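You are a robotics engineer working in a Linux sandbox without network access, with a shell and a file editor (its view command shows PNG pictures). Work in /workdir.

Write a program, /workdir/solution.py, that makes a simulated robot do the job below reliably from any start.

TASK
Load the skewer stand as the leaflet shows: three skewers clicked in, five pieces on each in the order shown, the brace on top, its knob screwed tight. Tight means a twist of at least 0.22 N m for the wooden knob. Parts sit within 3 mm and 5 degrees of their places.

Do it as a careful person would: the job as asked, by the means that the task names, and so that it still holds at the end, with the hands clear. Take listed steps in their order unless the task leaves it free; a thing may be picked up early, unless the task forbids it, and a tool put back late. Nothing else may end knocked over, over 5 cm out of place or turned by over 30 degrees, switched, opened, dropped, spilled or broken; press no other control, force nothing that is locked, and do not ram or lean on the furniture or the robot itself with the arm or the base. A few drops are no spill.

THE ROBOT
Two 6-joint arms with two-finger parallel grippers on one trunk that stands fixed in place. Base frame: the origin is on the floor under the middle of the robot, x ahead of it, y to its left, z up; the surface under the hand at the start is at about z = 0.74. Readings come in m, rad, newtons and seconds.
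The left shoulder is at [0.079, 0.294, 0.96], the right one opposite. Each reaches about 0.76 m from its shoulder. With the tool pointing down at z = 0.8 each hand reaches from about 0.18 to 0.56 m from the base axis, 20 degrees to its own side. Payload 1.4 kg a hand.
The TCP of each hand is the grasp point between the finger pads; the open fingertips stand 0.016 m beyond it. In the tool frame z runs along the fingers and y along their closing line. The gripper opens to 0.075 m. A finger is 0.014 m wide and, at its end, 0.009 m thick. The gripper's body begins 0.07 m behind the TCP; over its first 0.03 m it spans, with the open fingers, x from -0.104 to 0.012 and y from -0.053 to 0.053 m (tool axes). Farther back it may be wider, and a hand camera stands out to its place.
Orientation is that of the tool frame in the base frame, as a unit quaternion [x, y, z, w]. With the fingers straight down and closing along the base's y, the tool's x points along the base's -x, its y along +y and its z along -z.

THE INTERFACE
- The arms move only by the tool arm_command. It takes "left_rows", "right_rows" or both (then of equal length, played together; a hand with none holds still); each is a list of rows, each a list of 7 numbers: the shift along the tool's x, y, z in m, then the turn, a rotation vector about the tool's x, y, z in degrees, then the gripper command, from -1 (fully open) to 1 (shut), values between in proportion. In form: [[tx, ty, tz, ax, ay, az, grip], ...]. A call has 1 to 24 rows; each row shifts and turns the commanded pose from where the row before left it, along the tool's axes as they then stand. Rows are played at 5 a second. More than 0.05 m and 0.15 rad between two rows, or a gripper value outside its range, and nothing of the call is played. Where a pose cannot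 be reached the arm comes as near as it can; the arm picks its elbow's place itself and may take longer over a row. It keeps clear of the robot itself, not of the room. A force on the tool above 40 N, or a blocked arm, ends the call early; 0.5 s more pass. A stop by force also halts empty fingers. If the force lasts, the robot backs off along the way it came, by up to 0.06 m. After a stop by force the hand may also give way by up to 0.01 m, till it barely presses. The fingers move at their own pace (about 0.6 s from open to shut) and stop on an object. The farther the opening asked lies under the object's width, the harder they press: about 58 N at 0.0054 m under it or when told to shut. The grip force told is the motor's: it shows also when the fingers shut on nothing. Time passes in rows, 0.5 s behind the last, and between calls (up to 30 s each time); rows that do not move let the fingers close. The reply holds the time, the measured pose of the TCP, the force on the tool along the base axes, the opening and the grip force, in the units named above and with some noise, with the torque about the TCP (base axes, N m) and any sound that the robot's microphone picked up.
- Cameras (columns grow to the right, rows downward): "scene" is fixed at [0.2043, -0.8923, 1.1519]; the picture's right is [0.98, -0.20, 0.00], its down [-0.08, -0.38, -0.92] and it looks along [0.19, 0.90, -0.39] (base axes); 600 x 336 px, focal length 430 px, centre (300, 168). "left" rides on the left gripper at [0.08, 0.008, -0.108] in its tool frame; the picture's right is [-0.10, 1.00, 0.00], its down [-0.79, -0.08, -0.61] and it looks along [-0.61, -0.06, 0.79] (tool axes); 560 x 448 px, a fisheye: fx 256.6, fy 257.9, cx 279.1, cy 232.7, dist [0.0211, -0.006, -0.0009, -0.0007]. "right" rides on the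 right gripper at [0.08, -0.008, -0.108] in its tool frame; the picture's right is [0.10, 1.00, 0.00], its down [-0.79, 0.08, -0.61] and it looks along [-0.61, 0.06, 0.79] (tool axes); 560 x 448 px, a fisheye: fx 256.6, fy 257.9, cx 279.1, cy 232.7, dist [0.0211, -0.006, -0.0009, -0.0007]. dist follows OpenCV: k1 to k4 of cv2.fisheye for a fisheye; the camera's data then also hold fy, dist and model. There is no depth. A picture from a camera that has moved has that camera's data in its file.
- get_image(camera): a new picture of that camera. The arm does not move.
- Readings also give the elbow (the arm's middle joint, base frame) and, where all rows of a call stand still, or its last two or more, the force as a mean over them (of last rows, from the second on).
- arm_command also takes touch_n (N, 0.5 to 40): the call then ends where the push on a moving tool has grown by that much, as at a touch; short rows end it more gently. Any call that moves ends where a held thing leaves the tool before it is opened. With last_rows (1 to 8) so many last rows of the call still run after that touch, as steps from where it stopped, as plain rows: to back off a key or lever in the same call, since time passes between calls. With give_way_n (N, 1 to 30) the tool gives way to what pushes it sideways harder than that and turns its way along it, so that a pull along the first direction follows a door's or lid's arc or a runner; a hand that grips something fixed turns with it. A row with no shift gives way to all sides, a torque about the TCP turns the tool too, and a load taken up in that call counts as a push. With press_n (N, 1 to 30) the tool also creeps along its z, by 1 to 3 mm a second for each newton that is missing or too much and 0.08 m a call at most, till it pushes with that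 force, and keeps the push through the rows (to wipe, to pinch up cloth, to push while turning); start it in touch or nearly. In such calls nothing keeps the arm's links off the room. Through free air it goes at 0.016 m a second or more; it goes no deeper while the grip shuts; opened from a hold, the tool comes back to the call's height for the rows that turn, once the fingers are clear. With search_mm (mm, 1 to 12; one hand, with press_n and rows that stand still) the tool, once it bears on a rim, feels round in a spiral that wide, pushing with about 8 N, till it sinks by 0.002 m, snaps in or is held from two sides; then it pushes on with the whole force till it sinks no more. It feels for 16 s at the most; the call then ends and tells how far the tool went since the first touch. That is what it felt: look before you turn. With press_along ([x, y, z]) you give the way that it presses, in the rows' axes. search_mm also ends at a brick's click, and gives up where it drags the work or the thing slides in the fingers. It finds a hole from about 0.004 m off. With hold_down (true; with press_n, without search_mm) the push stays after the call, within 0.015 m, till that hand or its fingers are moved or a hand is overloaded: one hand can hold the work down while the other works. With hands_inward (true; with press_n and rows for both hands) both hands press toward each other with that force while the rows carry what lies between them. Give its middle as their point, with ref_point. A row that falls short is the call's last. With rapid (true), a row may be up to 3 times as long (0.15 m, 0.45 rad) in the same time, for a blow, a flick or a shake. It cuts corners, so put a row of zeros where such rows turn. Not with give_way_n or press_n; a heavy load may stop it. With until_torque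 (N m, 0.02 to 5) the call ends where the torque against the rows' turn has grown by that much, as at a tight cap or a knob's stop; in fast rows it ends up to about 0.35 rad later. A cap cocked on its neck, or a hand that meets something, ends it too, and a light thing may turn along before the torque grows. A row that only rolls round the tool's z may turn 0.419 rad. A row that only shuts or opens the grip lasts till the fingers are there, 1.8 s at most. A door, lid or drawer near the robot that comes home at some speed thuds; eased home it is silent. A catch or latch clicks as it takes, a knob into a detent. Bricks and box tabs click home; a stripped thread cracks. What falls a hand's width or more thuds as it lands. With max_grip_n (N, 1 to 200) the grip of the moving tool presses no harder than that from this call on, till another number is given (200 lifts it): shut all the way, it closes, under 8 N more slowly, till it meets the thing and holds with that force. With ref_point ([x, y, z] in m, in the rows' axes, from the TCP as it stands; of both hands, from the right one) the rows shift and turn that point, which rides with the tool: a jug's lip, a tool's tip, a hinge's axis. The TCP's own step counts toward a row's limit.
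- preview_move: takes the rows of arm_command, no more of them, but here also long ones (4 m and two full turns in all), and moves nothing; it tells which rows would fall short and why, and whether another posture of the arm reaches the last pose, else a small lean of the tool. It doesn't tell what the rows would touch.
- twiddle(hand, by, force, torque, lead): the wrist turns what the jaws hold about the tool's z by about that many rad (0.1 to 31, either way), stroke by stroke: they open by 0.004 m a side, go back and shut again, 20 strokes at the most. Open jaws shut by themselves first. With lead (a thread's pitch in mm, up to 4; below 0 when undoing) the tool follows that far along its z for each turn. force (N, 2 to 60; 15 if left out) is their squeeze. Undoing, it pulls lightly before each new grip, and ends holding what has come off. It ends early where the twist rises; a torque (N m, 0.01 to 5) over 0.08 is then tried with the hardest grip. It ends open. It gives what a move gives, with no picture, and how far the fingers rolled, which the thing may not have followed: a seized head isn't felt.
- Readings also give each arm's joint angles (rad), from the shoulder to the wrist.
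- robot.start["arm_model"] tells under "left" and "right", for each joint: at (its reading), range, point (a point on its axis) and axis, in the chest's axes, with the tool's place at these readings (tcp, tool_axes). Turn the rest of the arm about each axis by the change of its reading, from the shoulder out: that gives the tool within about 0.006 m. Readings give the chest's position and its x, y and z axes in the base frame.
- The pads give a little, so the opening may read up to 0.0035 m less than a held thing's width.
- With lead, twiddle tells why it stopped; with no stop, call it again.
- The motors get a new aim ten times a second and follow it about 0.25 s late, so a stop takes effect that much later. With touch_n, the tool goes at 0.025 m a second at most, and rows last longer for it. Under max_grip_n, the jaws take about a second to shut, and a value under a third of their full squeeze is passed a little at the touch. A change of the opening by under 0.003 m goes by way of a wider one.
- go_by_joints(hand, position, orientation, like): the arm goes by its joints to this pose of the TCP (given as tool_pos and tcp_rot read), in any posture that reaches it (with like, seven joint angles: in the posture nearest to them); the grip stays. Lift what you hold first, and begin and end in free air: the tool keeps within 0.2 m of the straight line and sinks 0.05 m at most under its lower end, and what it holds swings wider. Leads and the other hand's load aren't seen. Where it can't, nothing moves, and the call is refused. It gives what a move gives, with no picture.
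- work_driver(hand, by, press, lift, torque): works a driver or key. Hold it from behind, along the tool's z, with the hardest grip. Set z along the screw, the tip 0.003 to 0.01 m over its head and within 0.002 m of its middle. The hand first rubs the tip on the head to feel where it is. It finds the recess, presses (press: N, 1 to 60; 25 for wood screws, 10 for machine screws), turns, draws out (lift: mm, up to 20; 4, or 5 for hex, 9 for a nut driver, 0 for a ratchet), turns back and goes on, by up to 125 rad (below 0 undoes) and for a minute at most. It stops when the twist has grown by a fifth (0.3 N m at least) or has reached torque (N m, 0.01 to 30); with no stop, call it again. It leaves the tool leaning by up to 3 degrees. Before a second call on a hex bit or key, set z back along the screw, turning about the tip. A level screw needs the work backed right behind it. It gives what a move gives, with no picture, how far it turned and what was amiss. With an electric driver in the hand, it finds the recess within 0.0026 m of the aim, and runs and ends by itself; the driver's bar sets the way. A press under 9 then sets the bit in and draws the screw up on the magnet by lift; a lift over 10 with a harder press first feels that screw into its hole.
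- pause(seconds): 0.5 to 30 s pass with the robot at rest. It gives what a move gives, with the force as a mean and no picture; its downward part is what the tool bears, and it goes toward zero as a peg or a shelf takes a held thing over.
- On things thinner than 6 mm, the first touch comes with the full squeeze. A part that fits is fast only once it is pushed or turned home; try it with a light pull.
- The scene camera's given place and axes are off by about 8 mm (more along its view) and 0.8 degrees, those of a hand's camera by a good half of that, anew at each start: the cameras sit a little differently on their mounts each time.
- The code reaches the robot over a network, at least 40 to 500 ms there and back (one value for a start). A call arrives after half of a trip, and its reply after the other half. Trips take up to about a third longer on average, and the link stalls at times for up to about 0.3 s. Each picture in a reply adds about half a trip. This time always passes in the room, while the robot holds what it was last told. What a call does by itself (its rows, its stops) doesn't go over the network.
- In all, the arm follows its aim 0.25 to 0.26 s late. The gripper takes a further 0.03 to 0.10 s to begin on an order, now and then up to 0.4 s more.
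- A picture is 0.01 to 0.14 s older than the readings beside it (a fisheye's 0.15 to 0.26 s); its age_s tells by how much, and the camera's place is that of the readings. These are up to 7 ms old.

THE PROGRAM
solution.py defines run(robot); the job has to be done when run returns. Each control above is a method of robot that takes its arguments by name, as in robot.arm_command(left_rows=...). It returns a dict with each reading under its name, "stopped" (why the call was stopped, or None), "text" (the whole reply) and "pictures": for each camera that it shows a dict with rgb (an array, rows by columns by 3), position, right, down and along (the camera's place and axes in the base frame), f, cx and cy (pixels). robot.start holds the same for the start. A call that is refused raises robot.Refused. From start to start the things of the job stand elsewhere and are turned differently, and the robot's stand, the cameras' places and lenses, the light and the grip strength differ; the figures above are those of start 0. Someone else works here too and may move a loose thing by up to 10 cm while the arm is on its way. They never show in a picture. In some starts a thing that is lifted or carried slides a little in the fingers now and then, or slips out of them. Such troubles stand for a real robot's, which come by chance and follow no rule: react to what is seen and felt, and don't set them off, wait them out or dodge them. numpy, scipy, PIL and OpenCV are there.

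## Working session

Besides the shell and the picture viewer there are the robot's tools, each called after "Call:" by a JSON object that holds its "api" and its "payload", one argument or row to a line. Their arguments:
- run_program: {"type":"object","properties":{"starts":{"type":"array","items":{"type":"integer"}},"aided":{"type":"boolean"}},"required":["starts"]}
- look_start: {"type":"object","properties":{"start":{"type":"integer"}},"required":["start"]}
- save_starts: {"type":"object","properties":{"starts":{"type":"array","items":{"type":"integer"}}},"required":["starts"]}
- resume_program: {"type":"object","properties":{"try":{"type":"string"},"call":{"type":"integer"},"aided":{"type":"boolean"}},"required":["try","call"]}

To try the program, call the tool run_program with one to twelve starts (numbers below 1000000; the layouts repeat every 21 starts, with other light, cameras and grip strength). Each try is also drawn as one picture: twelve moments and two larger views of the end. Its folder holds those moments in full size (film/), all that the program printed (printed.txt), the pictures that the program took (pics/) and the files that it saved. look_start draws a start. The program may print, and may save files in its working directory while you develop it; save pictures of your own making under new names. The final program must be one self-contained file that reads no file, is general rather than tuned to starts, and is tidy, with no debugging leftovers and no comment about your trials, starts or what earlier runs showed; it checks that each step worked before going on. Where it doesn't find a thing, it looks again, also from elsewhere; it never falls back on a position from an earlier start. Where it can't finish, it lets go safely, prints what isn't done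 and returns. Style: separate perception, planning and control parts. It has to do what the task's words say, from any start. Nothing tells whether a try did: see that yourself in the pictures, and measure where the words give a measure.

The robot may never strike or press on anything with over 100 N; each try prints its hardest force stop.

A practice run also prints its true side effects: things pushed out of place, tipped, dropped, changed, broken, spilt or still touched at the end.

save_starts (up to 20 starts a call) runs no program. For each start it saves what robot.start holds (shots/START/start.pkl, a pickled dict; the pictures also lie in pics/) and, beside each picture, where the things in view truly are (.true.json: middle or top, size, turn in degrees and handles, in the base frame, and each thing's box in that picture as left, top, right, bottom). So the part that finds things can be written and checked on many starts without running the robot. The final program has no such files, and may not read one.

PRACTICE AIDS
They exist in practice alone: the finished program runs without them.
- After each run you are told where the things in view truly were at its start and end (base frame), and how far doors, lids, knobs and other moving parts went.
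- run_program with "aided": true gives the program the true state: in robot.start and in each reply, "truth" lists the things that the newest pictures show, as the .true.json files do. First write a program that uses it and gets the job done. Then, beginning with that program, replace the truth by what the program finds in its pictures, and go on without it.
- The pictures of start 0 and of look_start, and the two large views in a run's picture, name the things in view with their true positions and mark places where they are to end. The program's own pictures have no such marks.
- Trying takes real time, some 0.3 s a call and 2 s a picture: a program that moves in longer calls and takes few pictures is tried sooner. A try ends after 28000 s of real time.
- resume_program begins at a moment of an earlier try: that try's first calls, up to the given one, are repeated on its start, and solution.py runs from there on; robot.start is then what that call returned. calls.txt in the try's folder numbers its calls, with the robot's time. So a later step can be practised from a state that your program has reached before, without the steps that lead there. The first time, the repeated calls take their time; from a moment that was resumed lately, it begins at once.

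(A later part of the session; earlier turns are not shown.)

```bash
cd /workdir/dev; cat m4_things.py
```

```text
# ======================================================================================
# Perception: the things on the table
# ======================================================================================

TABLE = 0.74
BOARD = 10 * MM

SOCKETS = 64 * MM * heading(np.array([180, 60, -60]) * DEG)
SOCKET_TOP = 26.5 * MM
COLLAR_TOP = 30.5 * MM
SKEWER_LENGTH = 147 * MM
MIDWAY = 64 * MM
SHOULDER_TOP = 155.5 * MM
BRACE_TOP = 169.5 * MM
STUD_TOP = 182 * MM
THREAD = 7.5 * MM
TRAY = 5 * MM
RIM = 18.4 * MM
RIM_PARTS = [Part("dark", lathe((107.8, 18.4), (99, 0), corners=120), 17.4 * MM)]
SOCKET_PARTS = [Part("brass", lathe((10.8, 5), (10.8, 26.4)) + at, 12 * MM) for at in SOCKETS]
POST_PARTS = [Part(None, lathe((4.9, 20), (4.9, 154.5)), 30 * MM), Part(None, lathe((10.1, 154.5), (10.1, 155.4))),
              Part(None, lathe((3.65, 155.4), (3.65, 181.9)))]
SHAFT = lathe((2.95, 0), (2.95, 136.6), (0.4, 146.8), corners=16)
PEG = Pose([-0.045, 0, 0.026])
HOLDER = Pose([0.1025, 0, 0.02])
HOLDER_SIZE = (34, 164)
TABLE_SIZE = (620, 1200)
BOARD_SIZES = {"white": (319.6, 209.7), "wood": (269.5, 189.7)}


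def on_table(xy, yaw=0.0, height=0.0):
    return Pose([xy[0], xy[1], TABLE + height], about(2, yaw))


def board_parts(name):
    return [Part(name, slab(*BOARD_SIZES[name], 12, (0, 0), (0, 10)), 9 * MM)]


def facing(view, pose):
    """The cosine of the angle between a thing's axis and the way to the camera."""
    return unit(view.pose.p - pose.p) @ pose.axis


def spins(period):
    """Turns about a thing's axis that leave it looking the same; a period of 0 stands for a round thing."""
    return Pose(np.zeros(3), about(2, np.arange(0, 2 * np.pi - 0.01, period or 15 * DEG)))


class Kind:
    """A sort of loose thing, in its own frame with z along its axis.

    parts give its outline and holes what shows besides from close by, pucks (x, y, z, radius, half height)
    enclose it, width is what the jaws span, tips the heights at which the fingertips may end (the best first), symmetry
    the turn after which it looks the same (0 if round), and skin the ranges of hue and chroma by which it is known.
    It can be gripped alike in each of the attitudes in sides, at the cost in skews.
    """

    def __init__(self, name, parts, pucks, width, tips, symmetry=0, skin=None, holes=()):
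        self.name, self.parts, self.holes, self.symmetry, self.skin = name, parts, list(holes), symmetry * DEG, skin
        self.pucks, self.width, self.tips = np.array(pucks, float) * MM, width * MM, np.array(tips) * MM
        self.body = np.vstack([part.body for part in parts])
        self.height = np.ptp(self.body[:, 2])
        self.foot = (self.pucks[:, 2] - self.pucks[:, 4]).min() * UP
        self.opening = self.width + 14 * MM
        self.twins = self.sides = spins(self.symmetry)
        self.skews = 0.0

    def matches(self, view, pixels):
        """Whether the patch that the pixels span has this kind's skin."""
        hue, chroma = view.skin(pixels)
        return self.skin[0] < hue < self.skin[1] and self.skin[2] < chroma < self.skin[3]

    def close_up(self, view, pose):
        """The parts that show from close by."""
        return self.parts + self.holes

    def like(self, pose, other):
        """Of the poses in which the thing looks the same as in pose, the one turned most like other."""
        twins = pose @ self.twins
        twin = twins[np.sum(twins.R * other.R, (1, 2)).argmax()]
        return twin if self.symmetry else Pose(twin.p, turn_onto(other.axis, twin.axis) @ other.R)


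class Piece(Kind):
    """A piece of food: round or square with rounded edges, a hole along its axis, and alike at both ends."""

    def __init__(self, name, material, width, height, corner, edge, skin):
        rounding = [(edge, -height / 2), (0.3 * edge, 0.3 * edge - height / 2), (0, edge - height / 2)]
        body = slab(width, width, corner, *rounding, *[(inset, -z) for inset, z in rounding])
        super().__init__(name, [Part(material, body)], [(0, 0, 0, norm(body[:, :2]).max() / MM, height / 2)], width,
                         [z - height / 2 for z in (3.5, 8, 12) if height - z > 6.5], 90 * (corner < width / 2), skin)
        self.twins, self.sides = (Pose(np.zeros(3), np.vstack([R, about(0, np.pi) @ R])) for R in (self.twins.R, spins(0).R))
        spans = np.ptp(self.sides.inverse().points(body)[..., 1], axis=-1)
        self.skews = 3 * ramp(spans - self.width, 0.5 * MM, 6.5 * MM)
        self.opening = max(self.opening, spans.max() + 10 * MM)

    def close_up(self, view, pose):
        hole = Part(None, lathe((4.5, np.sign(facing(view, pose)) * self.height / 2 / MM)))
        return self.parts + [hole] * int(abs(facing(view, pose)) > 0.3)


class Skewer(Kind):
    """From its tip's side a skewer shows the top of its collar; from elsewhere the collar's edge and the foot as well."""

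    PROFILE = [Part(None, lathe((10.2, -4), (10.2, 0))), Part(None, lathe((1.5, -19.5), (2.95, -17), (2.95, -4), corners=16)),
               Part(None, SHAFT, 3 * MM)]

    def close_up(self, view, pose):
        return self.parts if facing(view, pose) > 0.4 else self.PROFILE


PIECES = [Piece("onion", "onion", 34.7, 18, 17.35, 1.3, (-48, -15, 0.2, 1.5)),
          Piece("pork", "meat", 30.5, 27, 7.8, 2.0, (8, 28, 0.2, 0.44)),
          Piece("pickle", "pickle", 29.0, 19, 14.5, 1.4, (86, 115, 0.45, 1.5)),
          Piece("sausage", "meat", 30.8, 23, 15.4, 1.2, (10, 30, 0.44, 1.2)),
          Piece("pineapple", "pineapple", 30.7, 20, 6.4, 2.2, (72, 85, 0.55, 1.5))]
SKEWER = Skewer("skewer", [Part("steel", lathe((10.3, -0.6))), Part(None, SHAFT, 8 * MM)],
                [(0, 0, -2, 9.5, 2), (0, 0, -12, 5, 5)] + [(0, 0, z, 3, 5) for z in range(5, 143, 10)], 5.8,
                (90, 100, 115, 60, 40, 22))
BRACE_ARM = slab(44, 12.7, 0.1, (0, 5.1)) + [0.035, 0, 0]
BRACE = Kind("brace", [Part("steel", lathe((15.1, 14.2)))]
             + [Part("steel", BRACE_ARM @ about(2, bearing(at)).T) for at in SOCKETS]
             + [Part("steel", lathe((10.25, 5.9)) + at) for at in SOCKETS],
             [(0, 0, 7, 15, 7)] + [(*at[:2] * f / MM, 3, 9.8, 3) for at in SOCKETS for f in (0.4, 0.7, 1)],
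             29, (6.5,), 120,
             holes=[Part(None, lathe((4.7, 14.21)))] + [Part(None, lathe((4.3, 5.91)) + at) for at in SOCKETS])
KNOB = Kind("knob", [Part("knob", lathe((10.4, -12.3), (17.6, -6.4), (17.6, 4.3), (16.2, 6.4))),
                     Part(None, lathe((10.4, -27), (10.4, -12.3)))],
            [(0, 0, -1, 17.6, 7.4), (0, 0, -17.5, 10.4, 9.5)], 35, (-6,), 0, (32, 44, 0.4, 0.9))
STUD = Kind("stud", POST_PARTS[2:], [(0, 0, 169, 3.65, 13)], 7.3, (159, 171.5))
WANTED = {SKEWER: 3, **{kind: 3 for kind in PIECES}, BRACE: 1, KNOB: 1}


class Thing:
    def __init__(self, kind, pose):
        self.kind, self.pose = kind, pose

    @property
    def in_holder(self):
        """Whether it is a skewer that stands in a hole."""
        return self.kind is SKEWER and self.pose.axis[2] > 0.98


class Load(Thing):
    """A thing in the jaws: its pose in the tool frame, that pose as it was taken, and whether it has bumped since."""

    def __init__(self, kind, pose, bumped=False):
        super().__init__(kind, pose)
        self.taken, self.bumped = pose, bumped

    @property
    def askew(self):
        """Whether its axis has slid out past the fingertips or, for a skewer or the knob, has pivoted."""
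        pivoted = self.kind in (SKEWER, KNOB) and angle_between(self.pose.axis, self.taken.axis) > 10 * DEG
        return pivoted or self.pose.point(self.pose.inverse().point(ANCHOR) * UP)[0] > 6.5 * MM


def guess_stand(view):
    """A rough pose of the stand, from brass sockets on a dark tray."""
    spots = []
    for blob in view.blobs("brass"):
        spot = view.on_level(blob.mean(0), TABLE + 0.018)
        around = spot + 0.03 * heading(np.arange(12) * np.pi / 6)
        if 0.2 < spot[0] < 0.7 and abs(spot[1]) < 0.45 and view.at("dark", around).mean() > 0.6:
            spots.append(spot)
    disc = lathe((35, 18), (90, 18), corners=18)
    best, least = None, 0.75
    for a, b in itertools.permutations(spots, 2):
        if abs(norm(b - a) - norm(SOCKETS[1] - SOCKETS[0])) < 0.025:
            yaw = bearing(b - a) - bearing(SOCKETS[1] - SOCKETS[0])
            middle = (a + b) / 2 - about(2, yaw) @ (SOCKETS[0] + SOCKETS[1]) / 2
            pose = on_table(middle, wrap(yaw, 120 * DEG))
            points = pose.points(disc)
            score = view.at("dark", points)[view.sees(points)].sum() / max(view.sees(points).sum(), 20)
            if score > least:
                best, least = pose, score
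    return best


def fit_from_afar(view, parts, pose, doubt, reaches):
    """A fixed thing in a picture whose own pose is uncertain by doubt (shift, turn)."""
    relative = view.pose.inverse() @ pose
    return Fit([view], parts, lambda x: view.pose.nudged(-x) @ relative, np.repeat(doubt, 3), reaches)


def plan_view(views, material, height, step):
    """A map of the table: grid points at a height, and how much they look like the material."""
    flat = np.mgrid[0.13:0.88:step, -0.70:0.66:step].transpose(1, 2, 0)
    grid = np.dstack([flat, np.full(flat.shape[:2], TABLE + height)])
    total, weights = 0.0, 1e-9
    for view in views:
        uv, sight = view.project(grid), grid - view.pose.p
        weight = (sample(view.free, uv) > 0.99) * (sight[..., 2] / norm(sight) ** 2) ** 4
        total, weights = total + sample(view.colour(material), uv) * weight, weights + weight
    return grid, (total / weights).astype(np.float32)


def best_match(grid, plan, pattern, radius, yaws):
    """Where a pattern (a function of x and y: 1 on the material, -1 off it) suits a map best, and how well."""
    step = grid[1, 0, 0] - grid[0, 0, 0]
    count = int(radius / step)
    offsets = np.mgrid[-count:count + 1, -count:count + 1].transpose(1, 2, 0) * step
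    best = (-np.inf, None)
    for yaw in yaws:
        wanted = pattern(*np.moveaxis(offsets @ about(2, yaw)[:2, :2], 2, 0))
        kernel = (wanted > 0) / np.sum(wanted > 0) - (wanted < 0) / np.sum(wanted < 0)
        score = cv2.filter2D(plan, -1, kernel.astype(np.float32), borderType=cv2.BORDER_CONSTANT)
        at = np.unravel_index(score.argmax(), score.shape)
        if score[at] > best[0]:
            best = (score[at], Pose(grid[at], about(2, yaw)))
    return best


def find_rectangle(views, material, height, size, step, yaws):
    """How well a rectangle of the material (size in mm) shows at a height, and its pose."""
    half = np.array(size) * MM / 2

    def pattern(x, y):
        outside = np.maximum(abs(x) - half[0], abs(y) - half[1])
        return -np.sign(outside) * (abs(outside) < 0.03)

    return best_match(*plan_view(views, material, height, step), pattern, norm(half + 0.03), yaws)


def outside_of(pose, size, at):
    """How far points lie outside a rectangle (size in mm), seen from above."""
    return (abs(((at - pose.p) @ pose.R)[..., :2]) - np.array(size) * MM / 2).max(-1)


def find_board(views, name):
    score, pose = find_rectangle(views, name, BOARD, BOARD_SIZES[name], 0.004, np.arange(-90, 90, 3) * DEG)
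    fit = fit_pose(views, board_parts(name), pose.shifted(-BOARD * UP), (0.01, 1e-5, 1e-5, 3 * DEG), (8, 4))
    return fit.pose if score > 0.4 else None


def find_leaflet(views, stand):
    """The middle of the leaflet's foot, the edge of the paper beyond the stand."""
    grid, plan = plan_view(views, "white", 0.0, 0.004)
    ahead = grid - stand.p
    plan *= (abs(ahead[..., 0] - 0.24) < 0.14) & (abs(ahead[..., 1]) < 0.4)
    return best_match(grid, plan, lambda x, y: np.sign(x) * (abs(x) < 0.016) * (abs(y) < 0.21), 0.22,
                      np.arange(-30, 31, 2) * DEG)[1]


def find_brace(views, table):
    def pattern(x, y):
        along, across = (np.stack([x, y], -1) @ axes[:, :2].T / 0.064 for axes in (SOCKETS, np.cross(UP, SOCKETS)))
        outside = np.hypot(along - np.clip(along, 0, 0.066), across).min(-1) - 0.006
        return (outside < 0) * 1.0 - ((outside > 0.006) & (outside < 0.02))

    plans = [plan_view(views, "steel", height, 0.003) for height in (0.011, 0.031)]
    guesses = [best_match(grid, plan * (outside_of(table, TABLE_SIZE, grid) < 0), pattern, 0.095, np.arange(0, 120, 5) * DEG)[1]
               for grid, plan in plans]
    fit = max((fit_pose(views, BRACE.parts, guess.shifted(-0.005 * UP), (0.005, 0.006, 6 * DEG, 5 * DEG), (7, 4, 3, 2))
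               for guess in guesses), key=lambda fit: fit.support)
    return [Thing(BRACE, fit.pose)] if fit.agreement > 0.45 else []


def share_of(views, material, points):
    """How much each point shows the material in the views that see it, the near ones counting most."""
    total, weights = 0.0, 0.5
    for view in views:
        uv = view.project(points)
        weight = (sample(view.free, uv) > 0.99) * np.minimum(0.3 / norm(points - view.pose.p), 1) ** 4
        total, weights = total + weight * sample(view.colour(material), uv), weights + weight
    return total / weights


def find_standing(views, places):
    """The skewers whose collars show at any of the places."""
    collar = SKEWER.parts[0]
    fits = [fit_pose(views, [collar], place, (0.003, 1e-5, 1e-5, 1e-5), (4, 2)) for place in places]
    return [Thing(SKEWER, fit.pose) for fit in fits
            if fit.agreement > 0.15 and share_of(views, "brass", fit.pose.points(0.6 * collar.body)).mean() < 0.12]


def steel_lines(views, table):
    """(share, middle, direction) of lines as long as a skewer: each streak in a view, at the heights that suit the others."""
    heights, lines = TABLE + np.r_[3:42:3, 42:170:8] * MM, []
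    pairs = np.array([pair for pair in itertools.product(heights, heights) if min(pair) < TABLE + 0.06])
    for view in views:
        grid, plan = plan_view([view], "streak", 0.01, 0.002)
        mask = (plan > 0.5) & (outside_of(table, TABLE_SIZE, grid) < 0)
        segments = cv2.HoughLinesP(mask.astype(np.uint8), 1, DEG, 35, minLineLength=35, maxLineGap=4)
        for j, i, n, m in np.reshape([] if segments is None else segments, (-1, 4)):
            ends = view.on_level(view.project(grid[[i, m], [j, n]]), pairs)
            a, b = ends[share_of(views, "streak", np.linspace(ends[:, 0], ends[:, 1], 12)).mean(0).argmax()]
            run = (a + b) / 2 + np.outer(np.arange(-50, 51) * 0.003, unit(b - a))
            shares = np.convolve(share_of(views, "streak", run), np.full(53, 1 / 53), "same")
            lines.append((shares.max(), run[shares.argmax()], unit(b - a)))
    return sorted(lines, key=lambda line: -line[0])


def along(middle, axis):
    """The pose of a skewer with its middle and its axis as given; its y is level."""
    return Pose(middle - MIDWAY * axis, about(2, bearing(axis)) @ about(1, angle_between(axis, UP)))


def fit_fallen(views, pose, free, sideways, lengthwise):
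    """Fits a skewer that doesn't stand: its shaft from starts up to sideways (mm) apart, then its collar at either end,
    up to lengthwise along it, then both. free is how far its height (mm) and its slope (degrees) may be off."""
< truncated lines 302-573 >
...ng.pose.p) else thing for thing in self.loose]
        return scene

    def in_tray(self, at):
        return norm((at - self.stand.p)[:2]) < 0.1

    def of_kind(self, kind):
        return [thing for thing in self.loose if thing.kind is kind]

    def lacking(self, kind):
        """How many things of a kind are yet to go on the stand."""
        return WANTED[kind] - sum(thing.kind is kind for thing in self.fitted)

    @property
    def next_kind(self):
        return next((kind for kind in WANTED if self.lacking(kind)), None)

    def seats(self, kind):
        """Where on the stand, in its frame, the things of a kind that are lacking belong."""
        if kind in (BRACE, KNOB):
            return [(SHOULDER_TOP if kind is BRACE else BRACE_TOP) * UP - kind.foot]
        return [at + self.stack_top(socket) * UP - kind.foot * (kind in PIECES) for socket, at in enumerate(SOCKETS)
                if all(thing.kind is not kind for thing in self.on_socket(socket))]

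    def on_socket(self, socket):
        """The skewer and the pieces on a socket, from the bottom up."""
        return [thing for thing in self.fitted if norm(thing.pose.p[:2] - SOCKETS[socket, :2]) < 0.01]

    def stack_top(self, socket):
        return COLLAR_TOP + sum(thing.kind.height for thing in self.on_socket(socket)[1:])

    def brace_on_peg(self):
        return any(norm(thing.pose.p - (self.boards["wood"] @ PEG).p) < 0.015 for thing in self.of_kind(BRACE))

    def over_edge(self, at, names=tuple(BOARD_SIZES)):
        """How far a point lies outside the nearest board, seen from above."""
        return np.min([outside_of(self.boards[name], BOARD_SIZES[name], at) for name in names], 0)

    def off_table(self, at):
        return outside_of(self.table, TABLE_SIZE, at)

    def by_edge(self, at):
        """Whether a thing near at has a board's edge, the tray's rim or a socket to lean on."""
        from_rim = norm((at - self.stand.p)[:2]) - 0.104
        return min(abs(self.over_edge(at)), abs(from_rim), norm((at - self.stand.points(SOCKETS))[:, :2]).min() - 0.01) < 0.022

    def levels(self, at):
        """The heights of the surfaces on which a thing near at may rest, the lowest first."""
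        if self.in_tray(at):
            return [TABLE + TRAY]
        return [TABLE] * int(self.over_edge(at) > -0.012) + [TABLE + BOARD] * int(self.over_edge(at) < 0.008)

    def settled(self, pose):
        """The pose with a slight tilt taken out: what doesn't lean clearly, or has no edge to lean on, lies flat."""
        upright, limit = np.sign(pose.axis[2]) * UP, (9 if self.by_edge(pose.p) else 16) * DEG
        flat = Pose(pose.p, turn_onto(pose.axis, upright) @ pose.R)
        return flat if angle_between(pose.axis, upright) < limit else pose

    def grounded(self, kind, pose):
        """The pose moved onto what is below if it is nearly there, for an arm's errors make things seem too high or low."""
        gap = min((pose.points(kind.body)[:, 2].min() - level for level in self.levels(pose.p)), key=abs)
        return pose.shifted(-gap * UP) if kind.skin and abs(gap) < 0.009 else pose

    def bedded(self, pose):
        """How a skewer near pose comes to rest on the table, the boards and the tray; as it is if something else props it."""
        z, radii = np.r_[-17, -2, 5:140:4, 146] * MM, np.r_[3, 10.2, [3] * 34, 0.5] * MM
        points = pose.points(np.outer(z, UP))
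        distance = norm((points - self.stand.p)[:, :2])
        floor = np.select([distance < 0.103, distance < 0.109, self.over_edge(points) < 0], [TRAY, RIM, BOARD], 0.0)
        slopes = np.linspace(-0.3, 0.3, 121)[:, None]
        lines = slopes * z + (TABLE + floor + radii - slopes * z).max(1, keepdims=True)
        points[:, 2], measured = lines[lines[:, z.searchsorted(48 * MM)].argmin()], points[:, 2].copy()
        axis = unit(points[-1] - points[0])
        return along(points[0] + (MIDWAY - z[0]) * axis, axis) if abs(points[:, 2] - measured).max() < 8 * MM else pose

    def stand_parts(self):
        """The outline of the stand as it now is."""
        parts = RIM_PARTS + POST_PARTS
        for socket, at in enumerate(SOCKETS):
            count, collar = len(self.on_socket(socket)), at + COLLAR_TOP * UP
            shaft = Part(None, SHAFT + collar, self.stack_top(socket) + 6 * MM)
            bare = Part("steel", SKEWER.parts[0].body + collar)
            parts = parts + ([SOCKET_PARTS[socket]], [shaft, bare], [shaft])[min(count, 2)]
        if not self.lacking(BRACE):
            parts = [part for part in parts if part is not POST_PARTS[2]] + [Part(None, lathe((3.65, 170), (3.65, 181.9)))]
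            parts += [Part(part.material, part.body + SHOULDER_TOP * UP) for part in BRACE.parts]
        return parts

    def stand_in(self, view):
        """The stand's pose as one view has it, or None if it isn't where it was."""
        fit = fit_pose([self.past_the_stacks(view)], self.stand_parts(), self.stand,
                       (4 * MM, 3 * MM, 0.25 * DEG, 0.25 * DEG), (8, 4, 2, 2))
        print('    stand', fit.x[:3] / MM, fit.x[3:] / DEG, 'agree %.2f' % fit.agreement)  #DEV
        return fit.pose if fit.agreement > 0.35 else None

    def past_the_stacks(self, view):
        """The view without the pieces on the skewers."""
        return view.without([(self.stand @ thing.pose).points(1.1 * thing.kind.body)
                             for thing in self.fitted if thing.kind in PIECES])

    def past_the_post(self, view, at):
        """The view without the stand's post, if at lies behind that."""
        behind = (view.pose.p - at)[:2] @ (self.stand.p - at)[:2] > 0
        return view.without([self.stand.points(part.body * [1.25, 1.25, 1]) for part in POST_PARTS] if behind else [])

    def past_the_stand(self, view):
        """The view without the stand's post, its sockets and what it carries."""
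        bodies = [part.body for part in POST_PARTS + SOCKET_PARTS]
        bodies += [thing.pose.points(1.15 * part.body) for thing in self.fitted for part in thing.kind.parts]
        return view.without([self.stand.points(body) for body in bodies])

    def past_the_others(self, view, at):
        """The view without the stand, the pieces that lie nearer than at, and a board or the holder that at lies behind."""
        sight = at - view.pose.p
        bodies = [other.pose.points(1.15 * other.kind.body) for other in self.loose
                  if other.kind.skin and norm(other.pose.p - view.pose.p) < norm(sight) - 0.01 and norm(other.pose.p - at) > 0.015]
        ahead = at - unit(sight) * (0.015 + 0.01 / max(abs(unit(sight)[2]), 0.2))
        for name, pose in self.boards.items():
            if self.over_edge(at, [name]) > 0.012 and self.over_edge(ahead, [name]) < 0:
                near = pose.inverse().point(at)
                bodies.append(pose.points(np.clip(board_parts(name)[0].body, near - 0.06, near + 0.06)))
        holder = self.boards["wood"] @ HOLDER
        beyond, eye = holder.inverse().points([at, view.pose.p])[:, 0]
        if beyond * eye < 0 and outside_of(holder, HOLDER_SIZE, at) > 0:
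            bodies.append(holder.points(slab(*HOLDER_SIZE, 1, (0, -10), (0, 11))))
        return self.past_the_stand(view).without(bodies)

    def renew(self, views):
        """Finds everything anew, from views that cover the table."""
        self.follow_stand(views)
        masked = [self.past_the_stacks(view) for view in views]
        self.stand, boards = register(masked, Landmark(self.stand_parts(), self.stand, (0.01, 1e-5, 1e-5, DEG)))
        self.boards.update(boards)
        for view, registered in zip(views, masked):
            view.pose = registered.pose
        self.take_stock(views)

    def follow_stand(self, views):
        """Finds the stand again, wherever it has been moved to."""
        def pattern(x, y):
            return np.sign(0.105 - np.hypot(x, y)) * (np.hypot(x, y) < 0.125)

        middle = best_match(*plan_view(views, "dark", 0.012, 0.004), pattern, 0.13, [0.0])[1].p
        guesses = [on_table(middle, bearing(self.stand.R[:, 0]) + yaw * DEG) for yaw in range(-48, 61, 12)]
        fits = [fit_pose(views, self.stand_parts(), guess, (0.008, 1e-5, 1e-5, 5 * DEG), (8, 4, 2))
                for guess in [self.stand, *guesses]]
        best = max(fits, key=lambda fit: fit.support * (1 + 0.1 * (fit is fits[0])))
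        print('    follow stand', (best.pose.p - self.stand.p) / MM, [round(fit.agreement, 2) for fit in fits])  #DEV
        if best.agreement > 0.3:
            self.stand = best.pose

    def take_stock(self, views):
        """Finds all the loose things anew, and any piece or knob that has come to rest in its place on the stand."""
        kind, known = self.next_kind, [thing for thing in self.loose if thing.kind is not SKEWER]
        if kind and kind.skin:
            seated = [Pose(at + THREAD * UP * (kind is KNOB)) for at in self.seats(kind)]
            self.fitted += [Thing(kind, pose) for pose in seated if colour_share(views, Thing(kind, self.stand @ pose)) > 0.5]
        self.loose = self.find_skewers(views) if kind is SKEWER else []
        views = [self.past_the_stand(view) for view in views]
        if self.lacking(BRACE):
            self.loose += find_brace(views, self.table)
        for kinds in (PIECES, [KNOB]):
            self.look_for(views, kinds)
        for thing in known:
            if len(self.of_kind(thing.kind)) < self.lacking(thing.kind) and self._vacant(thing.kind, thing.pose.p):
                self.loose.append(thing)

    def find_skewers(self, views):
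        """The loose skewers: in the holder, not clicked in their sockets, or fallen."""
        places = [self.boards["wood"] @ HOLDER @ Pose([0, y, 0.0145]) for y in (-0.055, 0, 0.055)]
        skewers = find_standing(views, places + [self.stand @ Pose(at + 3 * MM * UP) for at in self.seats(SKEWER)])
        if len(skewers) < self.lacking(SKEWER):
            fallen = find_fallen([self.past_the_stand(view) for view in views], self.table, skewers)
            skewers += [Thing(SKEWER, self.bedded(thing.pose)) for thing in fallen]
        return skewers

    def look_for(self, views, kinds):
        """Adds the pieces or the knob that the views show where none is known."""
        finds = []
        for kind, at, shown in gather(views, [kind for kind in kinds if self.lacking(kind)], self.stand):
            paper = self.leaflet.inverse().point(at)
            if (paper[0] < 0.005 or abs(paper[1]) > 0.22) and self.off_table(at) < 0.005 and self._vacant(kind, at):
                shown = [self.past_the_others(view, at) for view in shown[:5]]
                score, pose = resting_poses(shown, kind, at, self.levels(at), self.by_edge(at))[0]
                finds.append((score + 0.1 * len(shown[:4]), score, Thing(kind, self.settled(pose))))
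        for attested, score, thing in sorted(finds, key=lambda find: -find[0]):
            surplus = len(self.of_kind(thing.kind)) >= self.lacking(thing.kind)
            if (score > 0.9 if surplus else attested > 0.8) and self._vacant(thing.kind, thing.pose.p):
                self.loose.append(thing)
                print('    new', thing.kind.name, thing.pose.p / MM, 'tilt %.0f score %.2f %.0f' % (angle_between(thing.pose.axis, UP) / DEG, score, (attested - score) * 10))  #DEV

    def _vacant(self, kind, at):
        return all(norm((thing.pose.p - at)[:2]) > (0.032 if kind is KNOB else 0.022)
                   for thing in self.loose if thing.kind.skin or thing.kind is kind)

    def update(self, view):
        """Drops the things that a view shows to be gone, and adds those that it shows anew."""
        for thing in [thing for thing in self.loose if thing.kind.skin and norm(thing.pose.p - view.pose.p) < 0.33]:
            if colour_share([self.past_the_others(view, thing.pose.p)], thing) < 0.1:
                print('    gone', thing.kind.name, thing.pose.p / MM)  #DEV
                self.loose.remove(thing)
        self.look_for([self.past_the_stand(view)], PIECES + [KNOB])

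    def examine(self, view, thing):
        """Refits a loose thing from close by, unless it is hidden, and drops it if it isn't there or is something else.

        Returns its pose as this view has it.
        """
        kind, view = thing.kind, self.past_the_others(view, thing.pose.p)
        if kind.skin and view.sees(thing.pose.points(kind.parts[0].body)).mean() < 0.4:
            return thing.pose
        spread = (5, 5, 2, 1, 1, 1) if thing.in_holder else (5, 5, 2, 4, 4, 5)
        starts = [thing.pose]
        if kind.skin:
            spots = [at for _, at in spot(view, [kind]) if norm(at - thing.pose.p) < 0.03]
            at = min(spots, key=lambda at: norm(at - thing.pose.p), default=thing.pose.p)
            starts += [kind.like(pose, thing.pose)
                       for _, pose in resting_poses([view], kind, at, self.levels(at), self.by_edge(at))]
        fits = [refit(view, kind, start, spread) for start in starts]
        print('    ways', ['%.0f: %.2f' % (angle_between(fit.pose.axis, UP) / DEG, fit.agreement) for fit in fits])  #DEV

        def merit(fit):
            unpropped = 0.5 < abs(fit.pose.axis[2]) < 0.96 and not self.by_edge(fit.pose.p)
            return fit.merit + 0.07 * (fit is fits[0]) + 0.15 * (hole_evidence([view], kind, fit.pose) - unpropped)

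        fit = max(fits, key=merit)
        was = thing.pose  #DEV
        seen = fit.pose if kind is BRACE else self.settled(fit.pose)
        thing.pose = self.grounded(kind, seen)
        print('    examine', (thing.pose.p - was.p) / MM, 'tilt %.0f agree %.2f' % (angle_between(fit.pose.axis, UP) / DEG, fit.agreement))  #DEV
        outline = silhouette(view, fit.pose, 0.85 * kind.body)[1]
        looks = [piece for piece in PIECES if kind in PIECES and self.lacking(piece) and piece.matches(view, outline)]
        if fit.agreement < 0.3 or looks and kind not in looks:
            print('    looks', [k.name for k in looks], view.skin(outline))  #DEV
            self.loose.remove(thing)
            self.loose += [Thing(other, thing.pose) for other in looks if other is not kind]
        return seen

    def shows(self, view, thing):
        """Whether a view bears out that a thing is in its place on the stand."""
        stand = self.stand_in(view) or self.stand
        pose = stand @ thing.pose
        if thing.kind.skin:
            behind = thing.kind in PIECES and (view.pose.p - pose.p)[:2] @ (stand.p - pose.p)[:2] > 0
            post = [stand.points(part.body) for part in POST_PARTS] if behind else []
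            share = colour_share([view.without(post)], Thing(thing.kind, pose))
            print('    shows', share)  #DEV
            return not share < 0.2
        fit = refit(view, thing.kind, pose, (1, 1, 2, 2, 2, 2))
        print('    shows', fit.x[:3] / MM, fit.x[3:] / DEG, 'agree %.2f' % fit.agreement)  #DEV
        return fit.agreement > 0.25
```

```bash
cd /workdir/dev; sed -n 298,575p m4_things.py
```

```text
def fit_fallen(views, pose, free, sideways, lengthwise):
    """Fits a skewer that doesn't stand: its shaft from starts up to sideways (mm) apart, then its collar at either end,
    up to lengthwise along it, then both. free is how far its height (mm) and its slope (degrees) may be off."""
    def fit_at(start, parts, slide=2):
        spread = np.r_[free, 2.5, slide, 2, free, 1] * np.repeat([MM, DEG], 3)
        return Fit(views, parts, lambda x: start @ Pose(x[:3], turn(x[3:])), spread, (4, 3, 2))

    def best(fits):
        return max(fits, key=lambda fit: fit.agreement)

    ends = [[pose.point([0, y * MM, z]) for y in range(-sideways, sideways + 1, 3)] for z in (0, 2 * MIDWAY)]
    shaft = best(fit_at(along((a + b) / 2, unit(b - a)), SKEWER.PROFILE[2:], 0.1)
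                 for a, b in itertools.product(*ends) if abs((b - a) @ pose.R[:, 1]) < 7 * MM).pose
    collar = best(fit_at(along(shaft.point((MIDWAY + slide * MM) * UP), way * shaft.axis), SKEWER.PROFILE[:2], 4)
                  for slide in range(-lengthwise, lengthwise + 1, 6) for way in (1, -1))
    fit = fit_at(collar.pose, SKEWER.PROFILE)
    print('    fallen', fit.pose.p / MM, fit.pose.axis, 'collar %.2f agree %.2f' % (collar.agreement, fit.agreement))  #DEV
    return fit


def find_fallen(views, table, standing):
    """The skewers, other than those standing, that lie or lean anywhere on the table, the clearest first."""
    tried, fits = [], []
    for share, middle, axis in steel_lines(views, table):
        if share > 0.4 and len(tried) < 6 and all(norm(middle - other) > 0.02 for other in tried):
            tried.append(middle)
            fits.append(fit_fallen(views, along(middle, axis), 2.5, 0, 36))
    poses = [thing.pose for thing in standing]
    for fit in sorted(fits, key=lambda fit: -fit.agreement):
        if fit.agreement > 0.55 and all(norm(np.cross(pose.axis, fit.pose.points(SHAFT) - pose.p)).max() > 0.025 for pose in poses):
            poses.append(fit.pose)
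    return [Thing(SKEWER, pose) for pose in poses[len(standing):]]


def spot(view, kinds):
    """(kind, middle) for each patch that has the colour and about the size of a thing on the table."""
    spots = []
    for kind in kinds:
        for blob in view.blobs(kind.name, 30):
            at = view.on_level(blob.mean(0), TABLE + (0.022 if kind is KNOB else BOARD / 2 + kind.height / 2))
            if kind.matches(view, blob) and 0.15 < at[0] < 0.9 and abs(at[1]) < 0.7:
                rim = silhouette(view, Pose(at), kind.parts[0].body)[1]
                size = len(blob) / cv2.contourArea(rim.astype(np.float32))
                if (0.25 if kind is KNOB else 0.5) < size < 1.5 and sample(view.free, rim).mean() > 0.85:
                    spots.append((kind, at))
    return spots


def gather(views, kinds, stand):
    """(kind, middle, views that show it) for each thing spotted, the best attested first."""
    groups = []
    for view in views:
        for kind, at in spot(view, kinds):
            if norm(stand.points(SOCKETS)[:, :2] - at[:2]).min() < 0.022:
                continue
            sight = at - view.pose.p
            entry = (at, (sight[2] / norm(sight) ** 2) ** 4, view)
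            group = next((g for k, g in groups if k is kind and norm(g[0][0] - at) < 0.024), None)
            if group is None:
                groups.append((kind, [entry]))
            else:
                group.append(entry)
                group.sort(key=lambda e: -e[1])
    groups.sort(key=lambda item: -sum(e[1] ** 0.25 for e in item[1]))
    return [(kind, np.average([e[0] for e in group], 0, [e[1] for e in group]), [e[2] for e in group])
            for kind, group in groups]


def hole_evidence(views, kind, pose):
    """How clearly a dark hole shows where a piece at pose would have one, from 0 to 1."""
    if kind not in PIECES:
        return 0.7
    evidence, weights = 0.0, 0.1
    for view in views:
        z = np.sign(facing(view, pose)) * kind.height / 2 / MM
        hole, flesh = (view.at("shade", pose.points(lathe((r, z), corners=10))).mean() for r in (1.5, 8))
        weight = max(abs(facing(view, pose)) - 0.25, 0)
        evidence, weights = evidence + weight * np.clip((hole - flesh) / 0.4, 0, 1), weights + weight
    return evidence / weights


def fit_resting(views, kind, at, R, level, tilt_spread, reaches=(5, 3, 2)):
    """Fits a thing whose lowest point rests at level, starting from the attitude R."""
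    def place(x):
        turned = turn(x[3:]) @ R
        return Pose([at[0] + x[0], at[1] + x[1], level + x[2] - (kind.body @ turned[2]).min()], turned)

    spread = [0.008, 0.008, 1.2 * MM, tilt_spread, tilt_spread, 25 * DEG]
    return Fit(views, kind.parts, place, spread, reaches)


def resting_poses(views, kind, at, levels, by_edge):
    """How a piece or the knob near at may lie: (score, pose) for flat, leaning and on its side, the best first."""
    def best(attitudes, levels, tilt_spread, penalty):
        fits = [fit_resting(views, kind, start(level), R, level, tilt_spread) for R in attitudes for level in levels]
        scores = [fit.agreement + 0.3 * hole_evidence(views, kind, fit.pose) for fit in fits]
        return max(scores) - penalty, fits[np.argmax(scores)].pose

    def start(level):
        return at if len(views) > 1 else views[0].on_level(views[0].project(at), level + kind.height / 2)

    yaws = [about(2, yaw * DEG) for yaw in ((0, 30, 60) if kind.symmetry else (0,))]
    ways = [about(2, azimuth * DEG) for azimuth in range(0, 360, 45)]
    found = [best(yaws + [about(0, np.pi)] * (kind is KNOB), levels, 0.3 * DEG, 0.0)]
    if found[0][0] < 1.08:
        leaning_ = [way @ about(1, 25 * DEG) @ way.T @ found[0][1].R for way in ways[::2]]
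        lying = [way @ about(1, 70 * DEG) for way in ways] if kind is KNOB else [way @ about(1, np.pi / 2) for way in ways[:4]]
        found += [best(leaning_, levels[:1], 15 * DEG, 0.07 if by_edge else 0.2), best(lying, levels, 3 * DEG, 0.07)]
    return sorted(found, key=lambda item: -item[0])


class Landmark:
    """A fixed outline for the bundle adjustment; spread is (level shift, height, tilt, turn)."""

    def __init__(self, parts, pose, spread=(0.03, 1e-5, 1e-5, 10 * DEG)):
        self.parts, self.pose, self.spread = parts, pose, np.array(spread)[[0, 0, 1, 2, 2, 3]]


def adjust(views, landmarks, arms, reach, matches=None):
    """Bundle adjustment: the joint errors of the given arms, the views' poses and the landmarks' poses together."""
    if matches is None:
        matches = [(i, j, trace(view, mark.pose, mark.parts, reach))
                   for i, view in enumerate(views) for j, mark in enumerate(landmarks)]
    rows = [(np.full(found.sum(), i), np.full(found.sum(), j), points[found],
             unit(np.cross(*(views[i].rays(edge[found] + k * normal[found, ::-1] * [1, -1]) for k in (0, 1))))
             @ views[i].pose.R * views[i].focal[0])
            for i, j, (points, edge, normal, found) in matches if found.sum() > max(8, 0.5 * len(found))]
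    if not rows:
        return
    seen_in, part_of, points, planes = (np.concatenate(column) for column in zip(*rows))
    q, mounts = np.array([view.q for view in views]), stack([view.mount for view in views])
    read = stack([view.kin.true_pose(view.q) for view in views])
    places, freedom = stack([mark.pose for mark in landmarks]), np.array([mark.spread for mark in landmarks])
    slack = np.repeat([0.8 * MM, 0.15 * DEG], 3)
    sizes = np.cumsum([len(arms) * len(Kinematics.ERROR_SPREAD), 6 * len(views)])

    def unpack(x):
        errors, strays, moves = np.split(x, sizes)
        errors = errors.reshape(-1, len(Kinematics.ERROR_SPREAD)) * Kinematics.ERROR_SPREAD
        tools = Pose(read.p, read.R)
        for kin, error in zip(arms, errors):
            own = np.array([view.kin is kin for view in views])
            tool = kin.true_pose(q[own], error)
            tools.p[own], tools.R[own] = tool.p, tool.R
        return errors, (tools @ mounts).nudged(strays.reshape(-1, 6) * slack), places.nudged(moves.reshape(-1, 6) * freedom)

    def misses(x):
        _, cameras, poses = unpack(x)
        relative = (cameras[:, None].inverse() @ poses[None])[seen_in, part_of]
        return np.sum(unit(relative.point(points)) * planes, 1)

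    start = np.concatenate([*(kin.error / Kinematics.ERROR_SPREAD for kin in arms), np.zeros(6 * len(views + landmarks))])
    errors, cameras, poses = unpack(descend(misses, start, reach, len(points))[0])
    for kin, error in zip(arms, errors):
        kin.error = error
    for i, view in enumerate(views):
        view.pose = cameras[i]
    for j, mark in enumerate(landmarks):
        mark.pose = poses[j]


def calibrate(views):
    """Finds the arms' joint errors from the survey.

    Returns the poses of the stand and the boards, and whether the stand kept its place all through the views.
    """
    parts, guesses, matches = RIM_PARTS + SOCKET_PARTS, [], []
    for i, view in enumerate(views):
        guess = guess_stand(view)
        fit = guess and fit_from_afar(view, parts, guess, (0.02, 4 * DEG), (12, 8, 4, 2))
        if fit and fit.agreement > 0.55:
            guesses.append(guess)
            matches.append((i, 0, trace(view, fit.pose, parts, 2)))
    arms = list(dict.fromkeys(views[i].kin for i, *_ in matches))
    if len(arms) < 2:
        return None, {}, False
    stand = Landmark(parts, on_table(np.median([guess.p for guess in guesses], 0), bearing(guesses[0].R[:, 0])))
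    for reach in (60, 4):
        adjust(views, [stand], arms, reach, matches)
    pose, boards = register(views, stand, arms)
    print('    steady', [round(fit_pose([views[i]], parts, pose, (MM, MM, 1e-5, 1e-5), (2,)).agreement, 2) for i, *_ in matches])  #DEV
    return pose, boards, all(fit_pose([views[i]], parts, pose, (MM, MM, 1e-5, 1e-5), (2,)).agreement > 0.3 for i, *_ in matches)


def register(views, stand, arms=()):
    """Makes the views agree on the stand (a landmark), the boards and the pieces; returns the first two's poses."""
    boards = {name: find_board(views, name) for name in BOARD_SIZES}
    boards = {name: Landmark(board_parts(name), pose) for name, pose in boards.items() if pose}
    landmarks = [stand, *boards.values()]
    adjust(views, landmarks, arms, 6)
    for kind, at, shown in gather(views, PIECES, stand.pose)[:15]:
        fit = max((fit_pose(shown, kind.parts, Pose(at, about(2, yaw * DEG)), (0.006, 0.005, 1e-4, 25 * DEG), (5, 3))
                   for yaw in ((0, 30, 60) if kind.symmetry else (0,))), key=lambda fit: fit.support)
        if len(shown) > 2 and fit.agreement > 0.6:
            landmarks.append(Landmark(kind.parts, fit.pose, (0.02, 3 * MM, 1e-4, 5 * DEG)))
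    for reach in (3, 2):
        adjust(views, landmarks, arms, reach)
    return stand.pose, {name: board.pose for name, board in boards.items()}


def colour_share(views, thing):
    """How much of a thing's middle shows its material in most views; not a number where it is out of sight."""
    material, points = thing.kind.parts[0].material, thing.pose.points(0.6 * thing.kind.parts[0].body)
    shares = [view.at(material, points[view.sees(points)]).mean() for view in views if view.sees(points).mean() > 0.7]
    return np.median(shares) if shares else np.nan


def refit(view, kind, pose, spread, frame=None, roughly=True):
    """A thing from close by; spread is how far it may have shifted (mm) and turned (degrees) in frame."""
    spread = np.array(spread) * np.repeat([MM, DEG], 3)
    return track(view, kind.close_up(view, pose), pose, frame or Pose(pose.p), spread, kind in PIECES, roughly)


def fit_in_hand(view, load):
    """How a thing sits in the jaws: mostly as it was taken, but it may have slid down or pivoted."""
    kind, tool, taken = load.kind, view.tool, view.tool @ load.taken
    across = unit(np.cross(tool.R[:, 1], taken.axis))
    grip = Pose(tool.point(ANCHOR), np.transpose([across, np.cross(taken.axis, across), taken.axis]))

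    def moved(pivot=0, drop=0, twist=0):
        return grip @ Pose(-drop * MM * UP, about(1, pivot * DEG) @ about(2, twist * DEG)) @ grip.inverse() @ taken

    def merit(fit):
        shift = (fit.pose @ taken.inverse()).point(grip.p) - grip.p
        return fit.merit - 12 * norm(shift) - 0.004 / DEG * angle_between(fit.pose.axis, taken.axis)

    if kind is SKEWER:
        return fit_held_skewer(view, load, grip, moved)
    firm = (1.8, 1.5, 3, 3, 4, 6)
    fits = [refit(view, kind, taken, firm, grip, roughly=False)]
    fits += [refit(view, kind, moved(twist=twist), firm, grip) for twist in ((0, -11, 11, -22, 22) if kind is BRACE else (0,))]
    if kind.skin or max(fit.agreement for fit in fits) < 0.62:
        starts = [tool @ load.pose, moved(drop=8), moved(drop=16), *map(moved, (-26, -12, 12, 26))]
        fits += [refit(view, kind, start, (3, 1.5, 5, 3, 8, 10), grip) for start in starts]
    return max(fits, key=merit)


def fit_held_skewer(view, load, grip, moved):
    """A skewer hangs straight and slides down, and pivots only if its foot is caught.

    Its shaft looks the same either way, so the fits are rated by the collar alone, which a brass socket resembles.
    """
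    def rated(pivot, drop, spread, roughly=True):
        fit = refit(view, SKEWER, moved(pivot, drop), spread, grip, roughly)
        collar = SKEWER.close_up(view, fit.pose)[0]._replace(material=None)
        brassy = view.at("brass", fit.pose.points(0.7 * collar.body)).mean()
        fit.agreement = agreement(view, fit.pose, collar) * ramp(brassy, 0.6, 0.3)
        fit.merit = fit.agreement - 0.003 * abs(drop) - 0.1 * (pivot != 0) - 0.002 * abs(pivot)
        return fit

    deep = 1.2 if facing(view, moved()) > 0.7 else 2.5
    firm = (deep, 1, 1.5, 2, 3, 1) if load.bumped else (deep, 1, 5, 2, 0.7, 1)
    fits = [rated(0, 0, firm, roughly=False), rated(0, 0, firm)]
    if max(fit.agreement for fit in fits) < 0.75:
        fits += [rated(0, drop, (deep, 1, 5, 2, 0.7, 1)) for drop in range(8, 49, 8)]
    if max(fit.agreement for fit in fits) < 0.6:
        fits += [rated(pivot, drop, (deep, 1, 4, 2, 3, 1)) for pivot in range(-42, 67, 4) for drop in (0, 12, 24)]
    return max(fits, key=lambda fit: fit.merit)


class Scene:
    """What is known of the table: the fixed things, the loose ones, what the stand carries and the grasps tried so far."""

    def __init__(self, views, stand, boards):
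        self.stand, self.boards = stand, boards
        self.table = find_rectangle(views, "table", 0.0, TABLE_SIZE, 0.006, np.arange(-10, 11) * DEG)[1]
        self.leaflet = find_leaflet(views, stand)
        self.loose, self.fitted, self.tried = [], [], []
        self.take_stock(views)

    def with_stand_at(self, pose):
        """The scene once the stand, with whatever lies in its tray, has been carried to pose."""
        scene, carry = copy.copy(self), pose @ self.stand.inverse()
        scene.stand = pose
        scene.loose = [Thing(thing.kind, carry @ thing.pose) if self.in_tray(thing.pose.p) else thing for thing in self.loose]
        return scene
```

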